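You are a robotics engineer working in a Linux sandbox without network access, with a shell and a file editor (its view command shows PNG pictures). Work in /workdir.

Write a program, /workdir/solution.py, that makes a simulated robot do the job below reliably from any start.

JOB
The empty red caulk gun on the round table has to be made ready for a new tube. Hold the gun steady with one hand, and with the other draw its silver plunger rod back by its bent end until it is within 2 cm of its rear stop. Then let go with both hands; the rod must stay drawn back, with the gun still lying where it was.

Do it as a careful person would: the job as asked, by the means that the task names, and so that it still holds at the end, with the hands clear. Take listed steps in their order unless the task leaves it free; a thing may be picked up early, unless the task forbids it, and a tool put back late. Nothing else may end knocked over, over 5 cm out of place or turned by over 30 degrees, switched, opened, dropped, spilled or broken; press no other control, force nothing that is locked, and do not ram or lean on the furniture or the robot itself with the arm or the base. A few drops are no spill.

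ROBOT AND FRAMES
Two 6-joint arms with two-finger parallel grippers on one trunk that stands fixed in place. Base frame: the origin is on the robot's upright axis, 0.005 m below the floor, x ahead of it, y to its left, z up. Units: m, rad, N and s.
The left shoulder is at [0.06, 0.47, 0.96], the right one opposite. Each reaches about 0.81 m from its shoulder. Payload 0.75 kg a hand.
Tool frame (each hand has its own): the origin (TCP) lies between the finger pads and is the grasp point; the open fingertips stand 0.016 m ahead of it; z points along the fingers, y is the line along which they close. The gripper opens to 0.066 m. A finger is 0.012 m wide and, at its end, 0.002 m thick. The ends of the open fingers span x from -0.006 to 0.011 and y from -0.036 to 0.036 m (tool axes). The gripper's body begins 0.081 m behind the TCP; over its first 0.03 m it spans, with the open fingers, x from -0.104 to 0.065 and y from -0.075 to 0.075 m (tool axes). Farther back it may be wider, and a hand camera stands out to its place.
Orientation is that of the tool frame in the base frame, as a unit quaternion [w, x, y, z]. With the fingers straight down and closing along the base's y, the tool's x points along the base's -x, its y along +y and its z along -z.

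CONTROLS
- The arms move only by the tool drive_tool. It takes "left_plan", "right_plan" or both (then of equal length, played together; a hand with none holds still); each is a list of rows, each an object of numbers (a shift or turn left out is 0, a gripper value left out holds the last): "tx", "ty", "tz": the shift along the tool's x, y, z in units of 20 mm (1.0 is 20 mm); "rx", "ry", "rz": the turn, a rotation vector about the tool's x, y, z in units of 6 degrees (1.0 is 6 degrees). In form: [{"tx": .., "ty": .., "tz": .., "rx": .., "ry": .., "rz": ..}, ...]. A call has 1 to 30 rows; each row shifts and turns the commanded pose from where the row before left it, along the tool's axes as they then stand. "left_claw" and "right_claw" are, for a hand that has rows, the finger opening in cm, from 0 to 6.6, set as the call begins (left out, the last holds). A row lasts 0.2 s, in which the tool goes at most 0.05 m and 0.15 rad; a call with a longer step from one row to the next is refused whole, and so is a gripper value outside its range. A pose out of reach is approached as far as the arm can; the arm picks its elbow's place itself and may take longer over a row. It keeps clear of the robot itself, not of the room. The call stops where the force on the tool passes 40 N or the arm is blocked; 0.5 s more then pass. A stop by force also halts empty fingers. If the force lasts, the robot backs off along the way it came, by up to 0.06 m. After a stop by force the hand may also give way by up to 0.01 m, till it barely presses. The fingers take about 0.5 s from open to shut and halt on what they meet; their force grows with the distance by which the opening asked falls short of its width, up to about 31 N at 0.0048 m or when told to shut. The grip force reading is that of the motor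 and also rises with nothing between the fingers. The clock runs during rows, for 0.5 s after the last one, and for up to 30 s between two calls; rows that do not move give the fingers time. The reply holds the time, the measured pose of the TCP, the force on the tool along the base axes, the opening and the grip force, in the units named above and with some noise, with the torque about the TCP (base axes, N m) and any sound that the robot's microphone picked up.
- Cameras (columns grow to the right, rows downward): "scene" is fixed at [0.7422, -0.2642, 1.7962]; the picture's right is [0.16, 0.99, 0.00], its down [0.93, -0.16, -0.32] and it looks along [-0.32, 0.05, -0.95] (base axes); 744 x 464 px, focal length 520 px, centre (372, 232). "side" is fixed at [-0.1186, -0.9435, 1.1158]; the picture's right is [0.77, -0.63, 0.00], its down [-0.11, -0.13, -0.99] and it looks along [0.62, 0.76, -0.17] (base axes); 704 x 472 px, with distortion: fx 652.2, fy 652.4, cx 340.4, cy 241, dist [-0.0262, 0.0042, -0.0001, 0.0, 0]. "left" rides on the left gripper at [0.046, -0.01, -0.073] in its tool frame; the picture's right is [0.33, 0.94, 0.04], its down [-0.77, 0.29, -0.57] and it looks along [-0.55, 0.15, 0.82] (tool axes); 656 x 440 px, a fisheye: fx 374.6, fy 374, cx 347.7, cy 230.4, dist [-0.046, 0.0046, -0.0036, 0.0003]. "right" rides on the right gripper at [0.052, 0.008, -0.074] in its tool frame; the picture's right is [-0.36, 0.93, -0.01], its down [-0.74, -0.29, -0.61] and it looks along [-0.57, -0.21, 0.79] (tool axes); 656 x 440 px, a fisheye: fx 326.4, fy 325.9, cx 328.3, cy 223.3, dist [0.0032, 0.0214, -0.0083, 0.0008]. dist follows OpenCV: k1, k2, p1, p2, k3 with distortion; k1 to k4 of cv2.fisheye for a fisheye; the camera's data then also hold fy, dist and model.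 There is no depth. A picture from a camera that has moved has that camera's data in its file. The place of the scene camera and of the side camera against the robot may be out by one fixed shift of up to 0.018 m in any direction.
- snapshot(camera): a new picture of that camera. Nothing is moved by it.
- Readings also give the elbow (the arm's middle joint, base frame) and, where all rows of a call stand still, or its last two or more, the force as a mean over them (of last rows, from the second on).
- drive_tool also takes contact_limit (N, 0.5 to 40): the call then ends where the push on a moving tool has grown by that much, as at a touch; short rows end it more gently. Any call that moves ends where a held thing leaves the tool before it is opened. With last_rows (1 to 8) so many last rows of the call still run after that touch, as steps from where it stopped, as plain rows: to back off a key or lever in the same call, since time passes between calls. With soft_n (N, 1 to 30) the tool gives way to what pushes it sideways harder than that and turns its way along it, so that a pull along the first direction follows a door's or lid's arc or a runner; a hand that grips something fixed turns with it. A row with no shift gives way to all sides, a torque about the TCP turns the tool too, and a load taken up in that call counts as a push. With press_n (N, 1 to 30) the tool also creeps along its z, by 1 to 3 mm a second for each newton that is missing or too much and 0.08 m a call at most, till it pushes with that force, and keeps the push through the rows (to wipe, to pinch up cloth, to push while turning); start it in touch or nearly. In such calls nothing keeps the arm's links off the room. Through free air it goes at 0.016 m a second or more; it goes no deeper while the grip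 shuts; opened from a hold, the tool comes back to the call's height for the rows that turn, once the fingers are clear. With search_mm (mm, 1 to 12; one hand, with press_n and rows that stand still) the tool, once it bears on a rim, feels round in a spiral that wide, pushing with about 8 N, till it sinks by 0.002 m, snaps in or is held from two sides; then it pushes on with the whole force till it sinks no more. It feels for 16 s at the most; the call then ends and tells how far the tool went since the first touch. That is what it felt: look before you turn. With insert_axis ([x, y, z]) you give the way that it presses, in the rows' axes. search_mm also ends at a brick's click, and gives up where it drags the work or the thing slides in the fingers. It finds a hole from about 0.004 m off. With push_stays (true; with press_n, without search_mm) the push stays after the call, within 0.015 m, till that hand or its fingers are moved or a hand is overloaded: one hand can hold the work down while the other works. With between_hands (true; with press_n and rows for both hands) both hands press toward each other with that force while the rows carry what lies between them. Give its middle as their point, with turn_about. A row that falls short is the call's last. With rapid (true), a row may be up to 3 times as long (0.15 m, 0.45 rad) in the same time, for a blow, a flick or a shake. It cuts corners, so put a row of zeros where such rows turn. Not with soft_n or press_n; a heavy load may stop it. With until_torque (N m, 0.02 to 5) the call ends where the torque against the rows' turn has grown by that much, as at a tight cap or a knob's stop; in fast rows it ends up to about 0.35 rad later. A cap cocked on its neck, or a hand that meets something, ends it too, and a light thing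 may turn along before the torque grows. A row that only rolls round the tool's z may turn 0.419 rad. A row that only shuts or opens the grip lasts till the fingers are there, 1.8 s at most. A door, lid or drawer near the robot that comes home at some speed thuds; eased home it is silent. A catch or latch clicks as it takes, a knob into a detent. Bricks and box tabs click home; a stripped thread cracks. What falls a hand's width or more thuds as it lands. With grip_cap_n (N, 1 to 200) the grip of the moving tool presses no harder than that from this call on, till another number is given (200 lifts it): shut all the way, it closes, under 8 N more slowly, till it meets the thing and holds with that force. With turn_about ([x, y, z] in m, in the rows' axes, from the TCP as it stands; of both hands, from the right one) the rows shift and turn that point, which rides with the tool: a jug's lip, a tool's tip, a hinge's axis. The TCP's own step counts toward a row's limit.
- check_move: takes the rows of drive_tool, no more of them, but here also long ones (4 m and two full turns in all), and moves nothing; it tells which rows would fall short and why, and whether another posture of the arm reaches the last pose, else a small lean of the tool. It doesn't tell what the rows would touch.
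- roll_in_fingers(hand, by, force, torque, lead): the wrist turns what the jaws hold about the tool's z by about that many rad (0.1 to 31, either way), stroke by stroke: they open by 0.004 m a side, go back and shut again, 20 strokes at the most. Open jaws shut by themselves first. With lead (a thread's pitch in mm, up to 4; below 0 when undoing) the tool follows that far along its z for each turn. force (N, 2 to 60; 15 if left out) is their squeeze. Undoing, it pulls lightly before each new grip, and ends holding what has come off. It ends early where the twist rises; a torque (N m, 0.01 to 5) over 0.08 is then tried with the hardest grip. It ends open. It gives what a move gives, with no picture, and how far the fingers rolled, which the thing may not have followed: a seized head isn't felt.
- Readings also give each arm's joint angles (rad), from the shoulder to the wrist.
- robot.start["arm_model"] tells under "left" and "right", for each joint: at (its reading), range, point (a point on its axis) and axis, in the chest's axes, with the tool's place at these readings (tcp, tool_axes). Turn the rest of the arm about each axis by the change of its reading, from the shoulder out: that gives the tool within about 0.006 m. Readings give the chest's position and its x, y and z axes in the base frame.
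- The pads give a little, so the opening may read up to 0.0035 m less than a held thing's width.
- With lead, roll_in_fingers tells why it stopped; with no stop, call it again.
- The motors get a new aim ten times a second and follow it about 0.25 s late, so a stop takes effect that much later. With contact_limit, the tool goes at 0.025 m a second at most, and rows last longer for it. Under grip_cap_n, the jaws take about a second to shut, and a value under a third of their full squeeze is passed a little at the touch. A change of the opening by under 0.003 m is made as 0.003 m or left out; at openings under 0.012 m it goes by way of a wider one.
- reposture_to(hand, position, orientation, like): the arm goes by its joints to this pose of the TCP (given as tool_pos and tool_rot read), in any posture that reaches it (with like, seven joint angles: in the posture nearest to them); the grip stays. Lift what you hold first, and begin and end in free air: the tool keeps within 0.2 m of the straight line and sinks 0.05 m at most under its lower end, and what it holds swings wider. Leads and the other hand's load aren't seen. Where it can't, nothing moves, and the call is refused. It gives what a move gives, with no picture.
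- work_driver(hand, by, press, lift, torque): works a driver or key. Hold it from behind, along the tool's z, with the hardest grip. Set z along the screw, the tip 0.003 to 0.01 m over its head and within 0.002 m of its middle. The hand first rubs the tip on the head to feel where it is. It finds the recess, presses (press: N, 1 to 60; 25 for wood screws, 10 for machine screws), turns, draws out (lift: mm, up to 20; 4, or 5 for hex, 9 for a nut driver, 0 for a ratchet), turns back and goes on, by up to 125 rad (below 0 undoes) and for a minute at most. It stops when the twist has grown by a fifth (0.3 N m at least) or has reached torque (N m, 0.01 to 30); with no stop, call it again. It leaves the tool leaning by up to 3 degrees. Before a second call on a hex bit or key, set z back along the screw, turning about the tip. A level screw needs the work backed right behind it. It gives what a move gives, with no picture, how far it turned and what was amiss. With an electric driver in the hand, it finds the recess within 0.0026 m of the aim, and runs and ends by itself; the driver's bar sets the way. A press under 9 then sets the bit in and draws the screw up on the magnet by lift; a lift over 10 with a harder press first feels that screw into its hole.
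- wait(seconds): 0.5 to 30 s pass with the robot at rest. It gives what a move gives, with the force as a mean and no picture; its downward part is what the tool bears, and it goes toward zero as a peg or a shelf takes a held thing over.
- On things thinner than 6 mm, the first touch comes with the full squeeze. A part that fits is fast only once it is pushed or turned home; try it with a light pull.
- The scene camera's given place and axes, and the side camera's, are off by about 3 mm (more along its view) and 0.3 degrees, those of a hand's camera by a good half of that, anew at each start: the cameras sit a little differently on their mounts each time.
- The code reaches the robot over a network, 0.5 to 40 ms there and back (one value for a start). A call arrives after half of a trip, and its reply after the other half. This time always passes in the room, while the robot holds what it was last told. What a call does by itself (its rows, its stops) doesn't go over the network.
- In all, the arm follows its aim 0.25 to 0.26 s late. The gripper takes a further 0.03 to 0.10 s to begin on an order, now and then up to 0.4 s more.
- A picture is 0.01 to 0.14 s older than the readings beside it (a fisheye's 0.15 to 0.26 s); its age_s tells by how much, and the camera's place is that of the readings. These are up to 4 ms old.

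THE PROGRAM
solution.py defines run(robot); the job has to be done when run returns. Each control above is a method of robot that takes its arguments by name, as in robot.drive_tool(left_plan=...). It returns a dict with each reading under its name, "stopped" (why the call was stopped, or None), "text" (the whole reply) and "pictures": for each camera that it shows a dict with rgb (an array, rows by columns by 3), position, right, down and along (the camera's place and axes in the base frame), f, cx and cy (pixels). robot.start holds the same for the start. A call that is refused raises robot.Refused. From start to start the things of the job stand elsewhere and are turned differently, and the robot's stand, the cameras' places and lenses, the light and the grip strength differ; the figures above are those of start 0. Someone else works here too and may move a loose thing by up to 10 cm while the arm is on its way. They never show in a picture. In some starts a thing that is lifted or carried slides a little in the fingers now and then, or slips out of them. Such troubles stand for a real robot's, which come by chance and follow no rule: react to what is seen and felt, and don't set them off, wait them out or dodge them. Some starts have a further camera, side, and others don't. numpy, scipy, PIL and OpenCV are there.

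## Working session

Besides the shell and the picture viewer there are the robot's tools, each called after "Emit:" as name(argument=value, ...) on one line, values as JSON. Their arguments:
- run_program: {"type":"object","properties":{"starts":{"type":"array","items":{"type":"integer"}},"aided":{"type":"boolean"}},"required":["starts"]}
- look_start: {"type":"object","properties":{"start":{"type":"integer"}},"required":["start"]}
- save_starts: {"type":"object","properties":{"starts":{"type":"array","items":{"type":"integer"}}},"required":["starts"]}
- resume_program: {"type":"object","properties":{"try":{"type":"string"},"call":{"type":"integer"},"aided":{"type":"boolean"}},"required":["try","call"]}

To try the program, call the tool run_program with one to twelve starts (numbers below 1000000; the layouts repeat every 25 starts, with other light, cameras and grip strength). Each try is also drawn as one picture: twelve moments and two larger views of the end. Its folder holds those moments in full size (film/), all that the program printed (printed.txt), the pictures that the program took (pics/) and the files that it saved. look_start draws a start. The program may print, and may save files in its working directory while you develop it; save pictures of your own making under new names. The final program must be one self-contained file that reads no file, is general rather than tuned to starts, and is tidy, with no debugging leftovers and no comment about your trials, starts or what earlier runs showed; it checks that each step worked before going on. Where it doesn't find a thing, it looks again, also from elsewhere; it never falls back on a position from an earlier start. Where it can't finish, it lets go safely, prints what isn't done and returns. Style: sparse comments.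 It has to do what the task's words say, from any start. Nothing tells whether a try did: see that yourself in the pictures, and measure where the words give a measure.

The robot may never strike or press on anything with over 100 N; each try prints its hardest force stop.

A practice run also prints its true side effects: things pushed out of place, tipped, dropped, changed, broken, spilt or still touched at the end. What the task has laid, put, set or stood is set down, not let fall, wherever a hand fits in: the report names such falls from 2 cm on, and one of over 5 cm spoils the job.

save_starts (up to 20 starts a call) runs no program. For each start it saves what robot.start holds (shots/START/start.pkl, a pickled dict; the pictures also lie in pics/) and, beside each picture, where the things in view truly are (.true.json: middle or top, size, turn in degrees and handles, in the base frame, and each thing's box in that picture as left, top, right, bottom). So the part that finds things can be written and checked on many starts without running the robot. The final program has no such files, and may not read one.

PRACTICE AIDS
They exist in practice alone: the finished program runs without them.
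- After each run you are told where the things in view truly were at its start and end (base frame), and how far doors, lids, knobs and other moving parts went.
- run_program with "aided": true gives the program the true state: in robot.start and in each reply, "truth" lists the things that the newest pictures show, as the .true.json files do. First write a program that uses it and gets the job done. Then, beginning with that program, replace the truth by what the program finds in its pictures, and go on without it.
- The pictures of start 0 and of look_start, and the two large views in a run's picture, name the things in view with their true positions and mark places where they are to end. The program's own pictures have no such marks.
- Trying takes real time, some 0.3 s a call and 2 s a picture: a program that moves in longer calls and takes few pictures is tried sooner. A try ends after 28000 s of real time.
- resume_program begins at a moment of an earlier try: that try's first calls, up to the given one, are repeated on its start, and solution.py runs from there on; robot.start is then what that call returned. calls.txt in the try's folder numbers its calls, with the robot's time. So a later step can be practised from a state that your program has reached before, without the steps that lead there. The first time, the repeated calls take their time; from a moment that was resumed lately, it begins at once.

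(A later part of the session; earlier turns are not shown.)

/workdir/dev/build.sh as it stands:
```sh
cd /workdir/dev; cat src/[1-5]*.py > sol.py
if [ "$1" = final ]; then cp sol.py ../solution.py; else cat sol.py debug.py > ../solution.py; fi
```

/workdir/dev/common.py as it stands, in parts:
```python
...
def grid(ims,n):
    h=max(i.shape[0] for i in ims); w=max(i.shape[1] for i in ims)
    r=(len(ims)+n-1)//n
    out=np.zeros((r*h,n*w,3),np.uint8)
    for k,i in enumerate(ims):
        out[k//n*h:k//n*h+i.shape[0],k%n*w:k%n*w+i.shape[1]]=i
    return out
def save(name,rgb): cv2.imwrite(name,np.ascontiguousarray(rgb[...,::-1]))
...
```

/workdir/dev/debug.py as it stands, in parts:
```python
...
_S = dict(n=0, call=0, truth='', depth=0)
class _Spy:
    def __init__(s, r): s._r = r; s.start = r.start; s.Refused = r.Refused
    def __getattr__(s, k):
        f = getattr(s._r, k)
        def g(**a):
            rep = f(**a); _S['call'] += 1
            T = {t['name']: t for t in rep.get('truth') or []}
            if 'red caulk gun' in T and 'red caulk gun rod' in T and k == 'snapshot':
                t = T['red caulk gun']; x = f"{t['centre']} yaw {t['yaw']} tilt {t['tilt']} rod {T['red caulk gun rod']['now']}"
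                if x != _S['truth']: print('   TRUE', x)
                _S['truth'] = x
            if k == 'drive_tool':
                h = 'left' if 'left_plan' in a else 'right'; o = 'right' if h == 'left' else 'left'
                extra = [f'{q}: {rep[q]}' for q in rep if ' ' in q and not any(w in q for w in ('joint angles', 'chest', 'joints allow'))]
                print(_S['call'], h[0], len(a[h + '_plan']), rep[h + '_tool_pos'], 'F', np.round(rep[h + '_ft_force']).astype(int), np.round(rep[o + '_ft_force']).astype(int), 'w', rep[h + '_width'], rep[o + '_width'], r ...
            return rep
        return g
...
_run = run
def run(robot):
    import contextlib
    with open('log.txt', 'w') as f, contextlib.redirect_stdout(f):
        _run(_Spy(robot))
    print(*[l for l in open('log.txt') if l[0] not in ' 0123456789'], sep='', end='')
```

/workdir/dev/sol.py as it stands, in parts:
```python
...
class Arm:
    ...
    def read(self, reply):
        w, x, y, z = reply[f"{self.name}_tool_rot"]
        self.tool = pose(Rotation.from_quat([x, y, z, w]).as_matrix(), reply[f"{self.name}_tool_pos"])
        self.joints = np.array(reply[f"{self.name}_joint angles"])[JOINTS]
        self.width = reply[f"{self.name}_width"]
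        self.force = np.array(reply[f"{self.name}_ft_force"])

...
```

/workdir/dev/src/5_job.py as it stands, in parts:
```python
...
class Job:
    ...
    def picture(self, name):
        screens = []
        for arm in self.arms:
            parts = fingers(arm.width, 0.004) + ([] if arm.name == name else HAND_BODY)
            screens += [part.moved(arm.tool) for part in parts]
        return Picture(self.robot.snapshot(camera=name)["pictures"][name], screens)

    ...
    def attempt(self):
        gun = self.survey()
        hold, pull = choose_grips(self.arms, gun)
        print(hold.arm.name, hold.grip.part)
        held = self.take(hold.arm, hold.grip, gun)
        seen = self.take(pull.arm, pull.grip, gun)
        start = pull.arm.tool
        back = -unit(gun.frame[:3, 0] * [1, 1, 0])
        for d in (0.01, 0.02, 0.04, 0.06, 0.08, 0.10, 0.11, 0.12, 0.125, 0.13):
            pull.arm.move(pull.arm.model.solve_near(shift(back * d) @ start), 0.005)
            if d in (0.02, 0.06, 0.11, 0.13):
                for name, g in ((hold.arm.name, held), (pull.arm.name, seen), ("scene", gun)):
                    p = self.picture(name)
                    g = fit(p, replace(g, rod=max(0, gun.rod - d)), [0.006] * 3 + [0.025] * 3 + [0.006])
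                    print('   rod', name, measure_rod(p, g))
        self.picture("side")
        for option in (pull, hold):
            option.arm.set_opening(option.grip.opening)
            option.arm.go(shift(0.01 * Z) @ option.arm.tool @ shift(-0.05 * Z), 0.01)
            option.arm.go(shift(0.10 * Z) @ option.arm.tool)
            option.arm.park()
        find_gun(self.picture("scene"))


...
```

View /workdir/runs/005_start5/film.png

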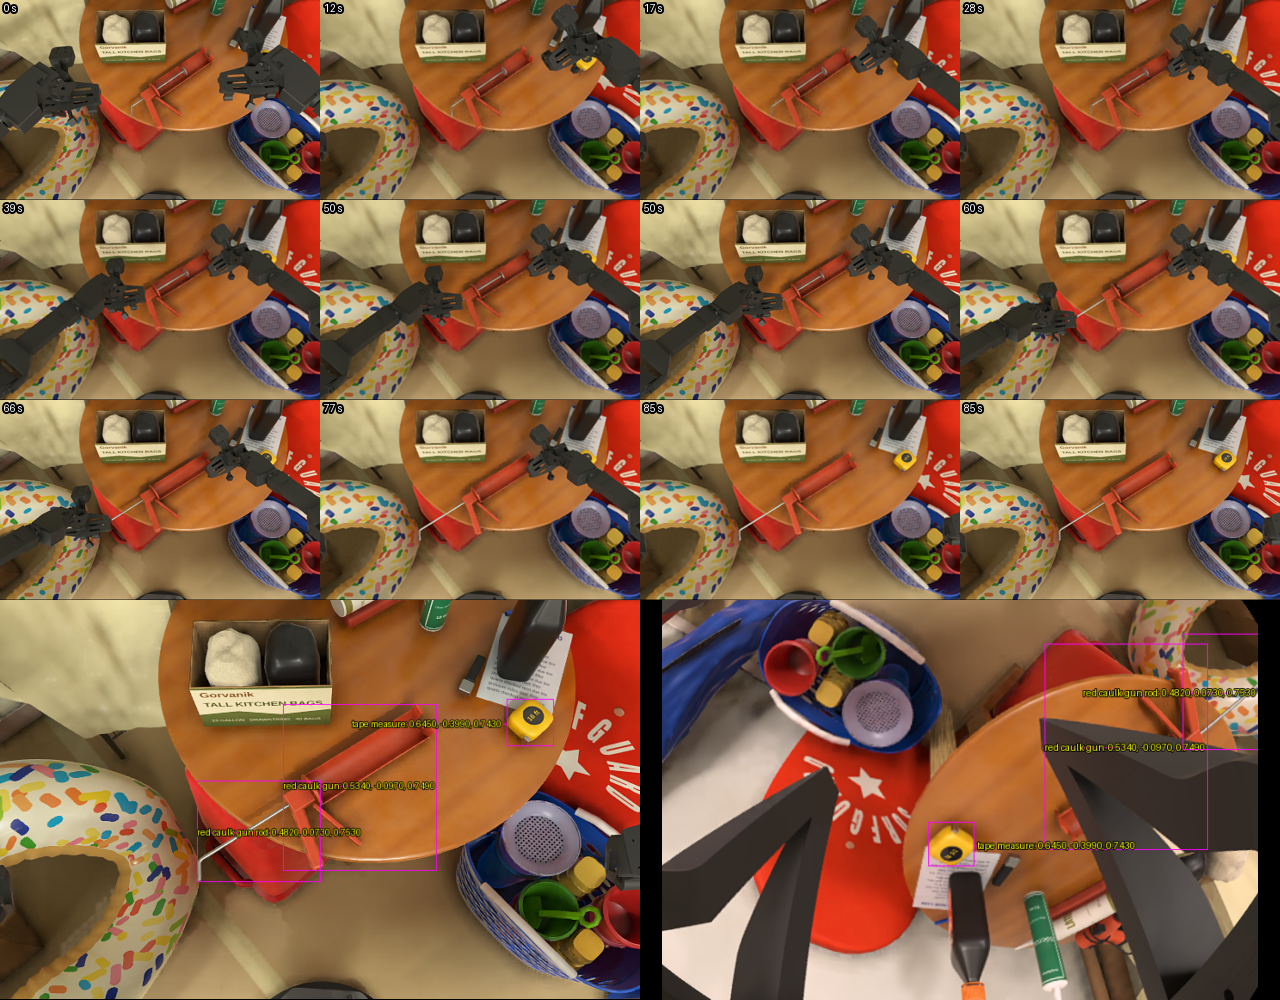

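```bash
cd /workdir/runs; cat 005_start5/log.txt
```

```text
1 l 10 [0.3164, 0.3568, 1.039] F [12 -6  5] [6 4 4] w 0.0659 0.0659  left_mean force: [11.62, -6.32, 3.49] right_mean force: [5.64, 3.86, 3.04]
2 r 9 [0.3163, -0.3539, 1.0384] F [13  8  3] [10 -5  4] w 0.0659 0.0659  left_mean force: [10.27, -5.81, 3.53] right_mean force: [11.53, 6.1, 2.81]
   TRUE [0.554, -0.094, 0.756] yaw -57.0 tilt 0 rod 0.12
3  fit m 0.86 rod 0.1200 [0.5228 0.0148 0.7476] [  2.4   0.3 -56.6] len 1078
right front plate
4 r 14 [0.5922, -0.234, 0.9182] F [-17  -6   0] [10 -7  3] w 0.0659 0.0659  left_mean force: [10.67, -5.89, 3.61] right_mean force: [-17.1, -6.02, -0.18]
5 r 6 [0.5877, -0.2362, 0.8528] F [3 2 6] [10 -6  4] w 0.0659 0.0659  left_mean force: [10.59, -5.36, 3.47] right_mean force: [3.66, 1.0, 5.93]
6  fit m 0.75 rod 0.1225 [0.5291 0.0041 0.7553] [ -0.9   1.  -58.3] len 1351
   miss 0.12 [ 8.5 11.9 14.2] [-0.4 -2.1 -1.4]
7 r 6 [0.6181, -0.2312, 0.8115] F [-20  -7   3] [10 -6  3] w 0.0659 0.0659  left_mean force: [10.64, -5.47, 3.18] right_mean force: [-19.81, -7.0, 2.55]
8  fit m 0.78 rod 0.1214 [0.5329 0.0046 0.757 ] [ -3.2   1.5 -57.1] len 1130
   miss 0.06 [12.4  2.6  0.5] [ 0.9 -1.7  0.8]
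9 r 3 [0.6289, -0.2279, 0.8125] F [-22  -8   2] [12 -6  3] w 0.0659 0.0659  left_mean force: [10.32, -5.42, 3.76] right_mean force: [-21.3, -7.04, 2.15]
10  fit m 0.81 rod 0.1213 [0.5317 0.0041 0.7594] [ -3.2   1.6 -57.1] len 1131
   miss 0.06 [ 1.7 -0.7  6.5] [-0.   0.7 -0.5]
11 r 4 [0.6376, -0.2191, 0.7912] F [-21  -9   4] [10 -6  3] w 0.036 0.0659  left_mean force: [10.69, -5.64, 3.34] right_mean force: [-20.77, -8.83, 4.33]
12  fit m 0.76 rod 0.1212 [0.5286 0.0024 0.7632] [ -3.6   1.7 -57.3] len 1118
   miss 0.033 [-2.4  0.9  9.1] [-0.2 -0.3 -0.1]
13 r 3 [0.6291, -0.2251, 0.7863] F [25 11 -9] [11 -6  4] w 0.036 0.0659  left_mean force: [10.38, -5.36, 2.92] right_mean force: [22.75, 9.22, -7.69]
14  fit m 0.79 rod 0.1212 [0.5285 0.0022 0.7625] [ -3.8   1.6 -57.6] len 1022
   miss 0.033 [8.1 0.2 9.6] [-0.4  1.  -0.1]
15 r 3 [0.6337, -0.2229, 0.7997] F [-2 -1 -9] [10 -6  4] w 0.036 0.0659  left_mean force: [10.23, -5.5, 3.22] right_mean force: [-1.61, -0.98, -9.06]
16  fit m 0.78 rod 0.1210 [0.5325 0.004  0.7588] [ -3.5   1.6 -57.1] len 1129
   miss 0.033 [ 2.   1.1 -7. ] [0.  0.4 0.4]
17 r 3 [0.6431, -0.2179, 0.8045] F [-22  -9   4] [10 -6  4] w 0.036 0.0659  left_mean force: [10.32, -5.58, 3.33] right_mean force: [-20.34, -7.43, 3.55]
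18  fit m 0.77 rod 0.1220 [0.5308 0.0032 0.7608] [ -2.7   2.  -56.8] len 1221
   miss 0.033 [-11.    0.4  -6.1] [ 0.5 -0.6  0.2]
19 r 5 [0.6522, -0.2124, 0.7686] F [-22  -9   7] [10 -6  4] w 0.036 0.0659  left_mean force: [10.66, -5.44, 3.2] right_mean force: [-22.7, -9.21, 5.44]
20  fit m 0.69 rod 0.1229 [0.5335 0.0039 0.759 ] [ -1.    1.7 -57.3] len 1051
   miss 0.0 [-5.6 -0.5 -3.1] [-0.3  0.6 -0.3]
21 r 3 [0.6492, -0.212, 0.7614] F [26  8 -6] [10 -5  3] w 0.036 0.0659  left_mean force: [10.48, -5.41, 3.17] right_mean force: [22.84, 8.1, -5.49]
   TRUE [0.553, -0.095, 0.756] yaw -57.0 tilt 0 rod 0.12
22  fit m 0.65 rod 0.1235 [0.5334 0.0035 0.7582] [ -1.4   1.5 -57.9] len 1018
   miss 0.0 [-2.7  1.4  3.4] [-0.7 -0.1 -0.2]
23 r 3 [0.6454, -0.2158, 0.7605] F [27 10 -8] [11 -5  4] w 0.036 0.0659  left_mean force: [10.21, -5.51, 3.37] right_mean force: [26.71, 9.89, -8.37]
   TRUE [0.55, -0.096, 0.756] yaw -59.0 tilt 0 rod 0.12
24  fit m 0.64 rod 0.1239 [0.5331 0.0023 0.758 ] [ -1.8   1.5 -59.2] len 1015
   miss 0.0 [-3.3  0.6  4.9] [-0.3 -0.3 -1.1]
25 r 3 [0.64, -0.2203, 0.7617] F [25 11 -8] [11 -5  3] w 0.036 0.0659  left_mean force: [10.43, -5.82, 3.29] right_mean force: [25.1, 10.42, -7.31]
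   TRUE [0.548, -0.097, 0.756] yaw -60.0 tilt 0 rod 0.12
26  fit m 0.69 rod 0.1245 [0.5332 0.0012 0.7583] [ -2.1   1.4 -60.5] len 1001
   miss 0.0 [-2.9  0.1  3.9] [-0.4 -0.5 -1.1]
27 r 5 [0.6404, -0.2212, 0.7618] F [10  4 -2] [10 -6  3] w 0.004 0.0659  left_mean force: [10.26, -5.58, 3.38] right_mean force: [12.72, 5.79, -2.74]
28  fit m 0.63 rod 0.1248 [0.5322 0.0014 0.7595] [ -2.    1.7 -60.4] len 877
29 l 14 [0.4577, 0.0945, 0.9266] F [-11  12  -1] [10  4 -2] w 0.0659 0.004  left_mean force: [-14.75, 13.56, -1.72] right_mean force: [10.24, 4.94, -1.44]
30 l 6 [0.4559, 0.1001, 0.8627] F [ 3 -4  6] [11  4 -1] w 0.0659 0.004  left_mean force: [3.48, -3.39, 5.73] right_mean force: [10.6, 4.75, -1.2]
   TRUE [0.547, -0.097, 0.756] yaw -60.0 tilt 0 rod 0.12
31  fit m 0.85 rod 0.1204 [0.5303 0.0117 0.7596] [  1.7   0.7 -62. ] len 806
   miss 0.12 [19.3  1.8 19.8] [-0.3 -0.9 -5.1]
32 l 6 [0.4774, 0.0913, 0.8207] F [-18  15   3] [11  5 -2] w 0.0659 0.004  left_mean force: [-17.45, 13.97, 2.43] right_mean force: [10.6, 4.84, -1.89]
33  fit m 0.82 rod 0.1206 [0.531  0.0109 0.7584] [  0.5   0.7 -62.8] len 908
   miss 0.06 [ 1.4 -0.7  2. ] [-0.5 -1.  -0.8]
34 l 4 [0.4801, 0.0871, 0.7928] F [-18  14   3] [10  4 -2] w 0.032 0.004  left_mean force: [-17.58, 14.05, 3.23] right_mean force: [10.27, 4.55, -1.35]
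35  fit m 0.79 rod 0.1204 [0.5315 0.0104 0.7577] [  0.3   1.1 -62.6] len 872
   miss 0.033 [-1.   0.3  3.1] [ 0.3 -0.4  0.1]
36 l 4 [0.4792, 0.0795, 0.7602] F [-15  16   5] [10  5 -1] w 0.032 0.004  left_mean force: [-17.04, 15.1, 4.73] right_mean force: [10.22, 4.76, -1.4]
37  fit m 0.68 rod 0.1205 [0.5302 0.0087 0.7582] [  0.    1.  -63.5] len 786
   miss 0.0 [-0.5 -1.3  3.7] [-0.1 -0.3 -0.8]
38 l 3 [0.4769, 0.0838, 0.7597] F [ 12 -11  -5] [11  4 -1] w 0.032 0.004  left_mean force: [9.34, -8.51, -4.44] right_mean force: [10.63, 4.46, -1.41]
39  fit m 0.70 rod 0.1206 [0.5299 0.0087 0.7583] [ -0.2   0.9 -63.8] len 732
   miss 0.0 [2.  2.8 3.7] [-0.5  0.9 -0.2]
40 l 3 [0.4766, 0.0842, 0.7573] F [ 22 -19  -6] [10  5 -1] w 0.032 0.004  left_mean force: [20.27, -16.54, -6.47] right_mean force: [10.56, 4.8, -1.51]
41  fit m 0.74 rod 0.1207 [0.5296 0.0085 0.7582] [ -0.1   0.9 -63.9] len 697
   miss 0.0 [2.3 3.6 5.8] [-0.5  0.7 -0.2]
42 l 3 [0.4794, 0.0789, 0.766] F [ 2 -3 -7] [11  5 -1] w 0.032 0.004  left_mean force: [-0.06, 0.78, -7.45] right_mean force: [10.4, 4.7, -1.43]
43  fit m 0.70 rod 0.1205 [0.53   0.009  0.7586] [ -0.3   0.8 -63.8] len 822
   miss 0.0 [-0.6 -3.3 -1.7] [ 0.3 -0.4  0.4]
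44 l 5 [0.4793, 0.0787, 0.766] F [ 3 -2 -3] [11  4 -1] w 0.005 0.004  left_mean force: [2.86, -1.93, -3.18] right_mean force: [10.22, 4.76, -1.25]
   TRUE [0.547, -0.098, 0.756] yaw -60.0 tilt 0 rod 0.1212
45  fit m 0.80 rod 0.1208 [0.5298 0.0094 0.7589] [ -0.1   1.1 -63.4] len 724
46 l 5 [0.4732, 0.0872, 0.7659] F [ 22 -19  -3] [10  4 -2] w 0.005 0.004  left_mean force: [21.13, -18.83, -1.47] right_mean force: [10.21, 4.81, -1.4]
47 l 4 [0.468, 0.096, 0.7659] F [ 20 -18  -2] [10  5 -1] w 0.005 0.004  left_mean force: [20.24, -18.07, -1.62] right_mean force: [10.53, 4.81, -1.42]
   TRUE [0.547, -0.098, 0.756] yaw -60.0 tilt 0 rod 0.1006
48  fit m 0.68 rod 0.1015 [0.531  0.0007 0.7591] [ -1.7   1.6 -60.2] len 760
   rod right (np.float64(0.0), np.float64(0.0))
49  fit m 0.81 rod 0.0998 [0.5261 0.0097 0.7596] [  0.5   0.7 -62.7] len 645
   rod left (np.float64(0.10200000000000001), np.float64(1.9679014493363258))
   TRUE [0.547, -0.098, 0.756] yaw -60.0 tilt 0 rod 0.1005
50  fit m 0.82 rod 0.1011 [0.5201 0.0119 0.7493] [  2.7   1.1 -59. ] len 849
   rod scene (np.float64(0.10200000000000001), np.float64(31.434344850376846))
51 l 7 [0.4573, 0.113, 0.7659] F [ 19 -16  -2] [10  5 -2] w 0.005 0.004  left_mean force: [18.27, -16.37, -2.22] right_mean force: [10.13, 4.91, -0.98]
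52 l 6 [0.4458, 0.1301, 0.766] F [ 18 -15  -3] [11  5 -1] w 0.005 0.004  left_mean force: [17.53, -14.92, -2.75] right_mean force: [9.97, 5.21, -1.33]
   TRUE [0.546, -0.098, 0.756] yaw -59.0 tilt 0 rod 0.0606
53  fit m 0.85 rod 0.0600 [0.5302 0.001  0.7589] [ -1.8   1.3 -60.3] len 640
   rod right (np.float64(0.0), np.float64(0.0))
   TRUE [0.546, -0.098, 0.756] yaw -59.0 tilt 0 rod 0.0605
54  fit m 0.67 rod 0.0595 [0.5255 0.0087 0.7574] [ -0.3   0.4 -62.8] len 434
   rod left (np.float64(0.06), np.float64(6.490805277278404))
55  fit m 0.80 rod 0.0614 [0.5194 0.0118 0.7483] [  2.7   1.  -58.8] len 892
   rod scene (np.float64(0.062), np.float64(19.847544873266358))
56 l 6 [0.4352, 0.1461, 0.766] F [ 17 -14  -5] [11  5 -2] w 0.005 0.004  left_mean force: [16.35, -14.21, -3.49] right_mean force: [10.24, 4.89, -0.83]
57 l 6 [0.424, 0.1625, 0.766] F [ 16 -13  -4] [11  6 -2] w 0.005 0.004  left_mean force: [15.76, -13.25, -3.91] right_mean force: [10.27, 5.35, -1.13]
58 l 4 [0.4183, 0.1721, 0.7664] F [ 15 -13  -3] [11  4 -2] w 0.005 0.004  left_mean force: [15.14, -12.93, -4.28] right_mean force: [10.23, 5.8, -1.31]
   TRUE [0.545, -0.098, 0.756] yaw -59.0 tilt 0 rod 0.0107
59  fit m 0.86 rod 0.0100 [0.529  0.0007 0.7594] [ -1.8   1.4 -60. ] len 636
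   rod right (np.float64(0.0), np.float64(0.0))
   TRUE [0.546, -0.098, 0.756] yaw -59.0 tilt 0 rod 0.0107
60  fit m 0.41 rod 0.0100 [0.525  0.0073 0.7562] [ -0.5   0.8 -62.9] len 188
   rod left (np.float64(0.008), np.float64(0.0))
61  fit m 0.80 rod 0.0117 [0.5182 0.0117 0.7494] [  2.6   0.9 -58.7] len 934
   rod scene (np.float64(0.012), np.float64(38.72430850295527))
62 l 4 [0.4144, 0.1807, 0.7666] F [ 15 -13  -4] [10  5 -3] w 0.005 0.004  left_mean force: [14.54, -12.12, -3.73] right_mean force: [10.04, 5.33, -1.56]
63 l 3 [0.4098, 0.1816, 0.7679] F [ 9 -7 -5] [10  6 -1] w 0.005 0.004  left_mean force: [14.22, -10.61, -4.11] right_mean force: [10.07, 6.21, -0.75]
64 l 4 [0.4082, 0.1866, 0.7693] F [ 15 -15 -10] [ 9  8 -1] w 0.005 0.004  left_mean force: [15.16, -14.0, -10.53] right_mean force: [9.75, 7.89, -1.14]
   TRUE [0.542, -0.092, 0.757] yaw -59.0 tilt 0 rod -0.0
65  fit m 0.82 rod 0.0000 [0.5259 0.0069 0.7601] [ -1.7   1.4 -60.1] len 672
   rod right (np.float64(0.0), np.float64(0.0))
66  fit m 0.35 rod 0.0000 [0.5213 0.0078 0.7553] [ -0.5   0.9 -63. ] len 157
   rod left (np.float64(0.0), np.float64(0.0))
67  fit m 0.77 rod -0.0013 [0.5153 0.0174 0.7486] [  2.7   1.1 -58.5] len 900
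   rod scene (np.float64(0.0), np.float64(1.8895020494012016))
69 l 5 [0.4074, 0.1899, 0.7693] F [ 12 -10  -9] [ 9  6 -1] w 0.032 0.004  left_mean force: [12.45, -10.07, -9.31] right_mean force: [10.02, 6.28, -0.81]
70 l 8 [0.41, 0.1986, 0.833] F [ 6 -4 -8] [10  6 -1] w 0.032 0.004  left_mean force: [5.18, -4.12, -7.62] right_mean force: [10.2, 6.57, -0.79]
71 l 6 [0.4096, 0.1989, 0.9395] F [ -1   1 -10] [10  6 -1] w 0.032 0.004  left_mean force: [-1.22, 1.71, -8.58] right_mean force: [10.08, 6.18, -0.85]
72 l 10 [0.3144, 0.3551, 1.0449] F [12 -6  4] [10  6  0] w 0.0659 0.004  left_mean force: [11.65, -6.04, 4.19] right_mean force: [10.2, 5.85, -1.0]
73 r 5 [0.6385, -0.2188, 0.7619] F [-5 -2  0] [11 -6  4] w 0.0356 0.0659  left_mean force: [11.83, -6.36, 3.98] right_mean force: [-4.16, -2.01, -0.4]
74 r 8 [0.6175, -0.2338, 0.8113] F [21  8 -7] [12 -7  3] w 0.0356 0.0659  left_mean force: [11.84, -6.34, 3.83] right_mean force: [20.85, 8.89, -7.61]
75 r 6 [0.6167, -0.2348, 0.911] F [ -2   0 -10] [12 -6  4] w 0.0356 0.0659  left_mean force: [11.9, -6.12, 3.89] right_mean force: [-1.52, -0.23, -8.64]
76 r 14 [0.3156, -0.3552, 1.0425] F [14  5  4] [12 -6  3] w 0.0659 0.0659  left_mean force: [11.82, -6.12, 3.86] right_mean force: [12.32, 4.58, 3.8]
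   TRUE [0.534, -0.097, 0.749] yaw -60.0 tilt 11 rod -0.0
77  fit m 0.81 rod 0.0000 [0.5062 0.0122 0.7506] [ 12.    0.  -59.4] len 1092
```

```bash
cd /workdir/runs; sed -e 's/  left_mean.*//' 005_start0/log.txt; cd ../dev; sed -i "s/('joint angles', 'chest', 'joints allow')/('joint angles', 'chest', 'joints allow', 'mean force')/" debug.py
python3 -c "
from common import *
ims=[cv2.imread(f'/workdir/runs/005_start5/fit{n:03d}.jpg')[...,::-1] for n in (18,20,22,28,37,45)]
save('/tmp/a.jpg',grid(ims,2))"
```

```text
1 l 7 [0.3196, 0.3526, 1.0414] F [14 -5  5] [ 4 -3  4] w 0.0659 0.0659
2 r 15 [0.3186, -0.3539, 1.0381] F [12  3  4] [14 -5  5] w 0.0659 0.0659
   TRUE [0.59, -0.004, 0.764] yaw -39.0 tilt 0 rod 0.12
3  fit m 0.79 rod 0.1180 [0.5415 0.0882 0.7665] [  0.4  -0.2 -38.5] len 780
right handle
4 r 18 [0.4238, 0.0197, 0.9202] F [-11 -18   0] [13 -4  5] w 0.0659 0.0659
5 r 6 [0.4217, 0.0147, 0.8559] F [2 3 5] [12 -4  6] w 0.0659 0.0659
6  fit m 0.77 rod 0.1194 [0.5335 0.104  0.7687] [  0.9  -3.2 -34.4] len 1066
   miss 0.12 [ 14.3 -11.5  12.6] [1.7 1.8 4.2]
7 r 6 [0.4326, 0.0377, 0.7944] F [ 0 -1  6] [13 -5  4] w 0.0659 0.0659
8  fit m 0.64 rod 0.1194 [0.53   0.106  0.7684] [  1.1  -2.7 -34.2] len 922
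   miss 0.06 [17.2 -3.4 15.1] [ 0.6  2.1 -1.2]
9 r 4 [0.4297, 0.039, 0.7941] F [12 19 -9] [14 -5  4] w 0.0659 0.0659
10  fit m 0.64 rod 0.1194 [0.5294 0.1064 0.7687] [  0.9  -2.5 -34.3] len 917
   miss 0.06 [18.7 -1.3 15.1] [ 0.7  1.4 -0.7]
11 r 4 [0.4328, 0.0442, 0.821] F [-2 -2 -8] [13 -4  4] w 0.0659 0.0659
12  fit m 0.70 rod 0.1196 [0.5315 0.1052 0.769 ] [  1.   -3.3 -34.5] len 1195
   miss 0.06 [-2.1  0.9 -3.4] [-0.5 -0.2  0.8]
13 r 5 [0.448, 0.0564, 0.8025] F [ -9 -15   7] [13 -4  6] w 0.0481 0.0659
14  fit m 0.67 rod 0.1196 [0.5307 0.1049 0.7676] [  0.8  -3.8 -34.4] len 1334
   miss 0.033 [-9.8 -0.2 -3.9] [-0.6 -1.1 -0.1]
15 r 3 [0.4431, 0.0501, 0.788] F [-1 -4  4] [13 -5  5] w 0.0481 0.0659
16  fit m 0.66 rod 0.1196 [0.53  0.106 0.767] [  0.9  -3.6 -34.4] len 1028
   miss 0.033 [ 5.4 -2.   1.3] [ 0.7  0.6 -0.2]
17 r 3 [0.4475, 0.0605, 0.8006] F [-1 -2  3] [13 -4  6] w 0.0481 0.0659
18  fit m 0.69 rod 0.1200 [0.5332 0.1068 0.7695] [  1.7  -3.9 -34.6] len 1308
   miss 0.033 [-8.   3.4 -2.5] [-0.9 -0.6  0.2]
19 r 3 [0.447, 0.053, 0.7905] F [0 0 4] [12 -5  5] w 0.0481 0.0659
20  fit m 0.68 rod 0.1202 [0.53   0.1058 0.7674] [  1.1  -3.5 -34.4] len 1128
   miss 0.033 [ 0.2 -2.4  2.8] [ 0.4 -0.4  0.2]
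21 r 5 [0.4618, 0.0703, 0.7686] F [ -8 -14   8] [12 -5  5] w 0.0481 0.0659
22  fit m 0.56 rod 0.1202 [0.5289 0.1051 0.7671] [  0.9  -2.9 -34.6] len 980
   miss 0.0 [-2.9  1.2  2.3] [-0.1 -0.7 -0.5]
23 r 5 [0.4632, 0.0703, 0.769] F [ -8 -11   8] [13 -4  5] w 0.0198 0.0659
   TRUE [0.589, -0.003, 0.764] yaw -40.0 tilt 0 rod 0.12
24  fit m 0.55 rod 0.1200 [0.5286 0.1066 0.7667] [  1.   -3.1 -34.9] len 940
25 l 12 [0.502, 0.1825, 0.9316] F [-24   9  -3] [ -7 -11   8] w 0.0659 0.0198
26 l 6 [0.4999, 0.1842, 0.8664] F [ 3 -2  6] [ -8 -10   7] w 0.0659 0.0198
27  fit m 0.83 rod 0.1199 [0.5455 0.0894 0.7654] [ -0.4  -1.8 -37.4] len 675
   miss 0.12 [-0.1  1.9  3.3] [-1.6  1.6 -0.4]
28 l 6 [0.483, 0.1626, 0.8083] F [4 0 5] [ -8 -10   8] w 0.0659 0.0198
29  fit m 0.82 rod 0.1196 [0.546  0.0916 0.7643] [  0.2  -1.  -36.8] len 680
   miss 0.06 [-0.7  4.2  7.7] [-0.2  0.6  0.3]
30 l 4 [0.4748, 0.1514, 0.7834] F [ 5 -2  4] [-7 -9  6] w 0.0319 0.0198
31  fit m 0.79 rod 0.1196 [0.5456 0.0921 0.7638] [  0.   -1.3 -36.8] len 609
   miss 0.033 [-1.3  4.5  8.3] [-0.7  0.5 -0.4]
32 l 3 [0.4745, 0.1515, 0.7837] F [10 -6 -7] [ -7 -10   6] w 0.0319 0.0198
33  fit m 0.79 rod 0.1195 [0.5454 0.0923 0.7652] [  0.1  -1.1 -37.1] len 620
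   miss 0.033 [-1.4  4.7  9.8] [-0.1  0.8 -0.8]
34 l 3 [0.4799, 0.1515, 0.7951] F [-3 -1 -9] [ -8 -11   7] w 0.0319 0.0198
35  fit m 0.75 rod 0.1196 [0.5453 0.0918 0.7659] [ -0.1  -1.4 -37.3] len 610
   miss 0.033 [-1.2 -0.9 -1.1] [-0.2 -0.5 -0.1]
36 l 5 [0.4672, 0.1364, 0.7671] F [2 0 5] [-8 -9  6] w 0.0319 0.0198
37  fit m 0.62 rod 0.1199 [0.5446 0.0927 0.7658] [  0.2  -1.2 -37.3] len 583
   miss 0.0 [ 0.2 -0.3  0.4] [ 0.5 -0.2 -0.1]
38 l 5 [0.4672, 0.1364, 0.7671] F [-5  3  6] [ -7 -10   6] w 0.0049 0.0198
   TRUE [0.589, -0.003, 0.764] yaw -40.0 tilt 0 rod 0.1201
39  fit m 0.90 rod 0.1200 [0.5444 0.0926 0.7654] [ -0.1  -1.3 -37.3] len 362
40 l 5 [0.4604, 0.1421, 0.7667] F [ 19 -11  -6] [ -7 -10   8] w 0.0049 0.0198
41 l 5 [0.4514, 0.1497, 0.7669] F [18 -9 -7] [ -8 -10   6] w 0.0049 0.0198
   TRUE [0.589, -0.003, 0.765] yaw -40.0 tilt 0 rod 0.0998
42  fit m 0.54 rod 0.1003 [0.5287 0.107  0.7669] [  0.9  -3.3 -34.8] len 948
   rod right (np.float64(0.146), np.float64(6.077673284529448))
43  fit m 0.88 rod 0.0997 [0.5447 0.0935 0.7654] [ -0.4  -1.3 -37.4] len 353
   rod left (np.float64(0.1), np.float64(10.977547348830218))
44  fit m 0.77 rod 0.0959 [0.5413 0.0904 0.7672] [  0.5  -0.4 -38.9] len 657
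   rod scene (np.float64(0.094), np.float64(5.1752003510381))
45 l 7 [0.4367, 0.1623, 0.7664] F [ 17 -10  -8] [-6 -9  7] w 0.0049 0.0198
46 l 7 [0.4212, 0.1751, 0.7664] F [18 -8 -8] [ -6 -11   6] w 0.0049 0.0198
   TRUE [0.589, -0.003, 0.765] yaw -40.0 tilt 0 rod 0.0604
47  fit m 0.51 rod 0.0579 [0.5326 0.1078 0.7644] [  0.2  -4.6 -35.1] len 951
   rod right (np.float64(0.146), np.float64(11.192374238820017))
48  fit m 0.62 rod 0.0599 [0.5458 0.0951 0.7655] [ -0.2  -1.1 -37.4] len 256
   rod left (np.float64(0.06), np.float64(3.8282044453154693))
   TRUE [0.589, -0.003, 0.765] yaw -40.0 tilt 0 rod 0.0603
49  fit m 0.80 rod 0.0564 [0.5413 0.0906 0.7671] [  0.4  -0.4 -38.8] len 650
   rod scene (np.float64(0.054), np.float64(4.980824350850824))
50 l 7 [0.4061, 0.1874, 0.7661] F [16 -7 -8] [ -7 -10   7] w 0.0049 0.0198
51 l 7 [0.3895, 0.2007, 0.7664] F [15 -6 -9] [ -6 -10   7] w 0.0049 0.0198
52 l 4 [0.3788, 0.207, 0.7661] F [ 14  -6 -11] [ -6 -10   8] w 0.0049 0.0198
   TRUE [0.589, -0.001, 0.764] yaw -39.0 tilt 0 rod 0.0084
53  fit m 0.55 rod 0.0080 [0.5278 0.1087 0.7667] [  1.   -3.3 -34. ] len 1072
   rod right (np.float64(0.008), np.float64(0.0290505429382506))
54  fit m 0.00 rod 0.0080 [0.5444 0.0926 0.7654] [ -0.1  -1.3 -37.3] len 75
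   rod left (np.float64(0.012), np.float64(0.0))
   TRUE [0.589, -0.001, 0.764] yaw -39.0 tilt 0 rod 0.0083
55  fit m 0.83 rod 0.0088 [0.5409 0.0916 0.7682] [  0.4  -0.7 -38.1] len 653
   rod scene (np.float64(0.008), np.float64(20.488788972309962))
56 l 4 [0.3729, 0.2121, 0.7661] F [  8  -6 -10] [-7 -9  7] w 0.0049 0.0198
57 l 3 [0.3671, 0.2149, 0.766] F [ 17  -8 -13] [-6 -8  8] w 0.0049 0.0198
58 l 3 [0.3652, 0.216, 0.7662] F [ 17 -10 -14] [-8 -7  8] w 0.0049 0.0198
   TRUE [0.585, 0.005, 0.764] yaw -38.0 tilt 0 rod -0.0
59  fit m 0.52 rod 0.0000 [0.5223 0.1132 0.7666] [  0.9  -3.  -33.1] len 1038
   rod right (np.float64(0.042), np.float64(0.8610045892220484))
60  fit m 0.00 rod 0.0000 [0.5444 0.0926 0.7654] [ -0.1  -1.3 -37.3] len 72
   rod left (np.float64(0.0), np.float64(0.0))
61  fit m 0.81 rod 0.0017 [0.536  0.096  0.7702] [  0.3  -0.7 -37.5] len 648
   rod scene (np.float64(0.002), np.float64(16.237442509579793))
63 l 5 [0.3643, 0.2168, 0.7657] F [ 12  -6 -10] [-6 -8  7] w 0.0319 0.0198
64 l 8 [0.3827, 0.242, 0.8186] F [ -2   0 -10] [-6 -7  6] w 0.0319 0.0198
65 l 6 [0.3856, 0.2431, 0.9211] F [-1 -2 -8] [-7 -7  7] w 0.0319 0.0198
66 l 9 [0.3154, 0.3538, 1.0419] F [12 -4  4] [-6 -8  7] w 0.0659 0.0198
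67 r 5 [0.463, 0.0711, 0.7687] F [ -6 -11   7] [12 -4  3] w 0.0477 0.0659
68 r 8 [0.4321, 0.0465, 0.8074] F [  8  16 -10] [13 -5  3] w 0.0477 0.0659
69 r 6 [0.4314, 0.0481, 0.9102] F [ 0 -3 -8] [12 -4  2] w 0.0477 0.0659
70 r 21 [0.3163, -0.3556, 1.0406] F [12  6  4] [13 -4  4] w 0.0657 0.0659
   TRUE [0.586, 0.004, 0.764] yaw -38.0 tilt 0 rod -0.0
71  fit m 0.71 rod 0.0040 [0.5369 0.095  0.7714] [  1.8  -0.2 -37.5] len 767
```

View /tmp/a.jpg

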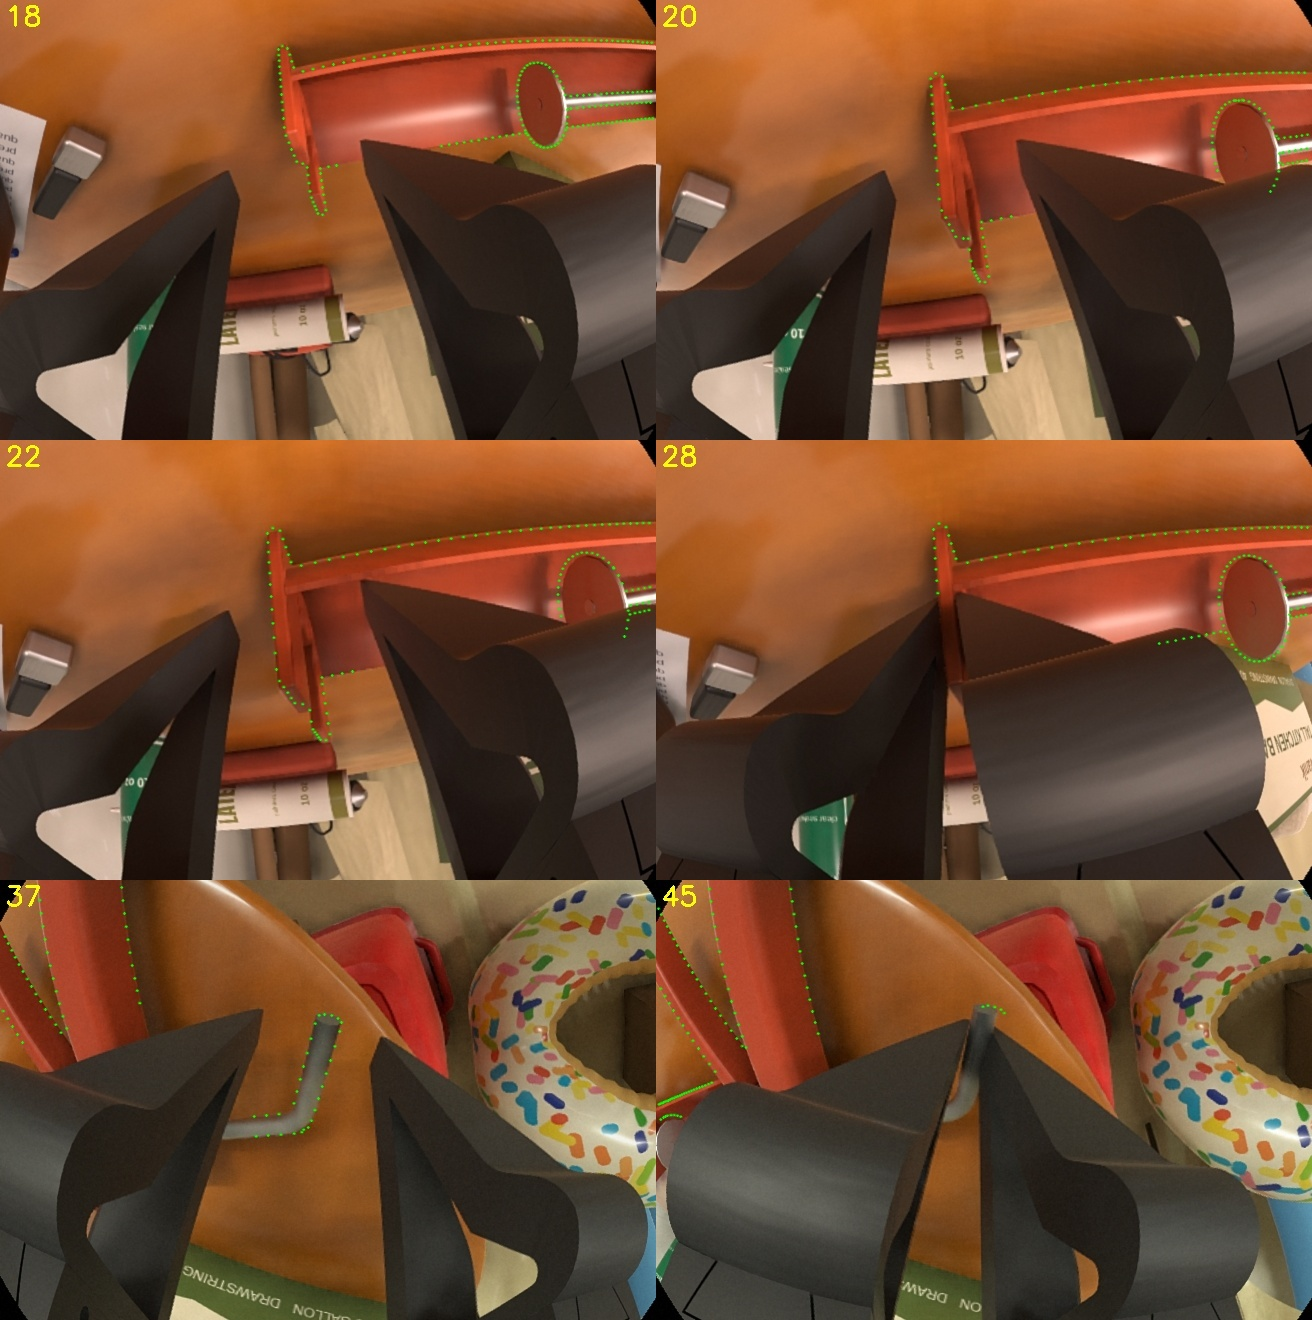

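```bash
cd /workdir/dev; python3 - <<'E'
s=open('debug.py').read()
s=s.replace("""                extra = [""","""                _M.append(dict(call=_S['call'], hand=h, rows=a[h + '_plan'], claw=a.get(h + '_claw'), rep={q: rep[q] for q in rep if q not in ('pictures', 'truth', 'text')}, **_S.pop('mv', {})))
                _pk.dump(_M, open('moves.pkl', 'wb'))
                extra = [""")
s=s.replace("class _Spy:","""_M = []
_move = Arm.move
def _mv(self, joints, *a, **k):
    _S['mv'] = dict(target=joints, start=self.joints, slack=self.slack)
    return _move(self, joints, *a, **k)
Arm.move = _mv
class _Spy:""")
s=s.replace("        _run(_Spy(robot))","        _pk.dump({q: v for q, v in robot.start.items() if q != 'pictures'}, open('start.pkl', 'wb'))\n        _run(_Spy(robot))")
open('debug.py','w').write(s)
s=open('src/5_job.py').read()
s=s.replace("(0.01, 0.02, 0.04, 0.06, 0.08, 0.10, 0.11, 0.12, 0.125, 0.13)","(0.01, 0.02, 0.06, 0.10, 0.112)").replace("(0.02, 0.06, 0.11, 0.13)","(0.06, 0.112)").replace('        self.picture("side")\n','')
open('src/5_job.py','w').write(s)
E
sh build.sh
```

```text
(no output)
```

Emit:
run_program(starts=[14,19,8,3], aided=true)

```text
start 14: the program crashed; ended at 5 s after 3 calls; force stops 0; side effects: none; picture: runs/006_start14/film.png
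truly, at the start (base frame, m): red caulk gun middle [0.541, -0.176, 0.754], turned 33.0 degrees; red caulk gun rod middle [0.474, -0.169, 0.754], slid to 0.12 (shut 0.0, open 0.16); red caulk gun trigger middle [0.491, -0.24, 0.754], turned to -0.0 degrees (shut 0.0, open 24.0); trash bag roll middle [0.676, 0.066, 0.799], turned -90.0 degrees; lid middle [0.738, -0.354, 0.95], turned -12.0 degrees; rag bundle middle [0.662, 0.162, 0.807]; tape measure middle [0.594, -0.353, 0.743], turned -50.0 degrees; rag box middle [0.671, 0.114, 0.786], turned -90.0 degrees; motor oil bottle middle [0.738, -0.354, 0.841], turned -12.0 degrees
truly, at the end (base frame, m): red caulk gun middle [0.541, -0.176, 0.754], turned 33.0 degrees; red caulk gun rod middle [0.474, -0.169, 0.754], slid to 0.12 (shut 0.0, open 0.16); red caulk gun trigger middle [0.491, -0.24, 0.754], turned to -0.0 degrees (shut 0.0, open 24.0); tape measure middle [0.594, -0.353, 0.743], turned -50.0 degrees; lid middle [0.738, -0.354, 0.95], turned -12.0 degrees
truly, parts that move: red caulk gun rod slides from 0 (shut) to 160 (open) mm: 120 at the start, 120 to 120 on the way, 120 at the end; red caulk gun trigger turns from 0 (shut) to 24 (open) degrees: -0 at the start, -0 to -0 on the way, -0 at the end
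Traceback (most recent call last):
  File "solution.py", line 783, in run
    _run(_Spy(robot))
    ~~~~^^^^^^^^^^^^^
  File "solution.py", line 724, in run
    Job(robot).attempt()
    ~~~~~~~~~~~~~~~~~~^^
  File "solution.py", line 702, in attempt
    hold, pull = choose_grips(self.arms, gun)
                 ~~~~~~~~~~~~^^^^^^^^^^^^^^^^
  File "solution.py", line 645, in choose_grips
    raise Setback("the gun lies where the two hands cannot both reach it")
<run_path>.Setback: the gun lies where the two hands cannot both reach it

start 19: the program ran to its end; ended at 71 s after 55 calls; force stops 0; side effects: none; picture: runs/006_start19/film.png
truly, at the start (base frame, m): red caulk gun middle [0.564, 0.011, 0.767], turned 130.0 degrees; red caulk gun rod middle [0.566, -0.056, 0.767], slid to 0.12 (shut 0.0, open 0.16); tape measure middle [0.655, -0.279, 0.754], turned -45.0 degrees; rag bundle middle [0.672, 0.239, 0.82]; trash bag roll middle [0.698, 0.142, 0.817], turned -85.0 degrees; lid middle [0.798, -0.266, 0.963], turned -7.0 degrees; rag box middle [0.688, 0.193, 0.804], turned -85.0 degrees; red caulk gun trigger middle [0.635, -0.031, 0.767], turned to -0.0 degrees (shut 0.0, open 24.0); motor oil bottle middle [0.798, -0.266, 0.854], turned -7.0 degrees; chuck key middle [0.75, -0.184, 0.745], turned 155.0 degrees; service leaflet middle [0.784, -0.288, 0.737], its own corners [[0.709, -0.192, 0.737], [0.668, -0.325, 0.737], [0.86, -0.384, 0.737], [0.9, -0.25, 0.737]], 100% lying open
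truly, at the end (base frame, m): red caulk gun middle [0.56, 0.011, 0.767], turned 129.0 degrees; red caulk gun rod middle [0.629, -0.139, 0.767], slid to 0.0123 (shut 0.0, open 0.16); rag bundle middle [0.672, 0.239, 0.82]
truly, parts that move: red caulk gun rod slides from 0 (shut) to 160 (open) mm: 120 at the start, 12.3 to 122.4 on the way, 12.3 at the end; red caulk gun trigger turns from 0 (shut) to 24 (open) degrees: -0 at the start, -0 to -0 on the way, -0 at the end
left front plate

start 8: the program ran to its end; ended at 73 s after 53 calls; force stops 0; side effects: none; picture: runs/006_start8/film.png
truly, at the start (base frame, m): red caulk gun middle [0.549, -0.114, 0.759], turned -24.0 degrees; red caulk gun rod middle [0.517, -0.054, 0.759], slid to 0.12 (shut 0.0, open 0.16); red caulk gun trigger middle [0.467, -0.108, 0.759], turned to -0.0 degrees (shut 0.0, open 24.0); tape measure middle [0.66, -0.313, 0.747], turned -44.0 degrees; rag bundle middle [0.673, 0.206, 0.812]; trash bag roll middle [0.696, 0.113, 0.804], turned -84.0 degrees; rag box middle [0.687, 0.159, 0.791], turned -84.0 degrees; chuck key middle [0.754, -0.217, 0.737], turned 156.0 degrees; lid middle [0.804, -0.298, 0.938], turned -6.0 degrees
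truly, at the end (base frame, m): red caulk gun middle [0.552, -0.115, 0.759], turned -24.0 degrees; red caulk gun rod middle [0.455, -0.026, 0.759], slid to 0.0482 (shut 0.0, open 0.16); red caulk gun trigger middle [0.47, -0.109, 0.759], turned to -0.0 degrees (shut 0.0, open 24.0); rag bundle middle [0.673, 0.206, 0.812]
truly, parts that move: red caulk gun rod slides from 0 (shut) to 160 (open) mm: 120 at the start, 48.2 to 122.8 on the way, 48.2 at the end; red caulk gun trigger turns from 0 (shut) to 24 (open) degrees: -0 at the start, -0 to -0 on the way, -0 at the end
right rear disc

start 3: the program ran to its end; ended at 70 s after 47 calls; force stops 0; side effects: none; picture: runs/006_start3/film.png
truly, at the start (base frame, m): red caulk gun middle [0.55, -0.033, 0.748], turned -25.0 degrees; red caulk gun rod middle [0.52, 0.027, 0.754], slid to 0.12 (shut 0.0, open 0.16); red caulk gun trigger middle [0.469, -0.024, 0.741], turned to -0.0 degrees (shut 0.0, open 24.0); rag bundle middle [0.678, 0.282, 0.808]; trash bag roll middle [0.706, 0.19, 0.799], turned -81.0 degrees; rag box middle [0.694, 0.236, 0.786], turned -81.0 degrees
truly, at the end (base frame, m): red caulk gun middle [0.548, -0.031, 0.748], turned -26.0 degrees; red caulk gun rod middle [0.418, 0.079, 0.752], slid to 0.0085 (shut 0.0, open 0.16); rag bundle middle [0.678, 0.282, 0.808]
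truly, parts that move: red caulk gun rod slides from 0 (shut) to 160 (open) mm: 120 at the start, 8.5 to 120.3 on the way, 8.5 at the end; red caulk gun trigger turns from 0 (shut) to 24 (open) degrees: -0 at the start, -0 to -0 on the way, -0 at the end
right handle
```

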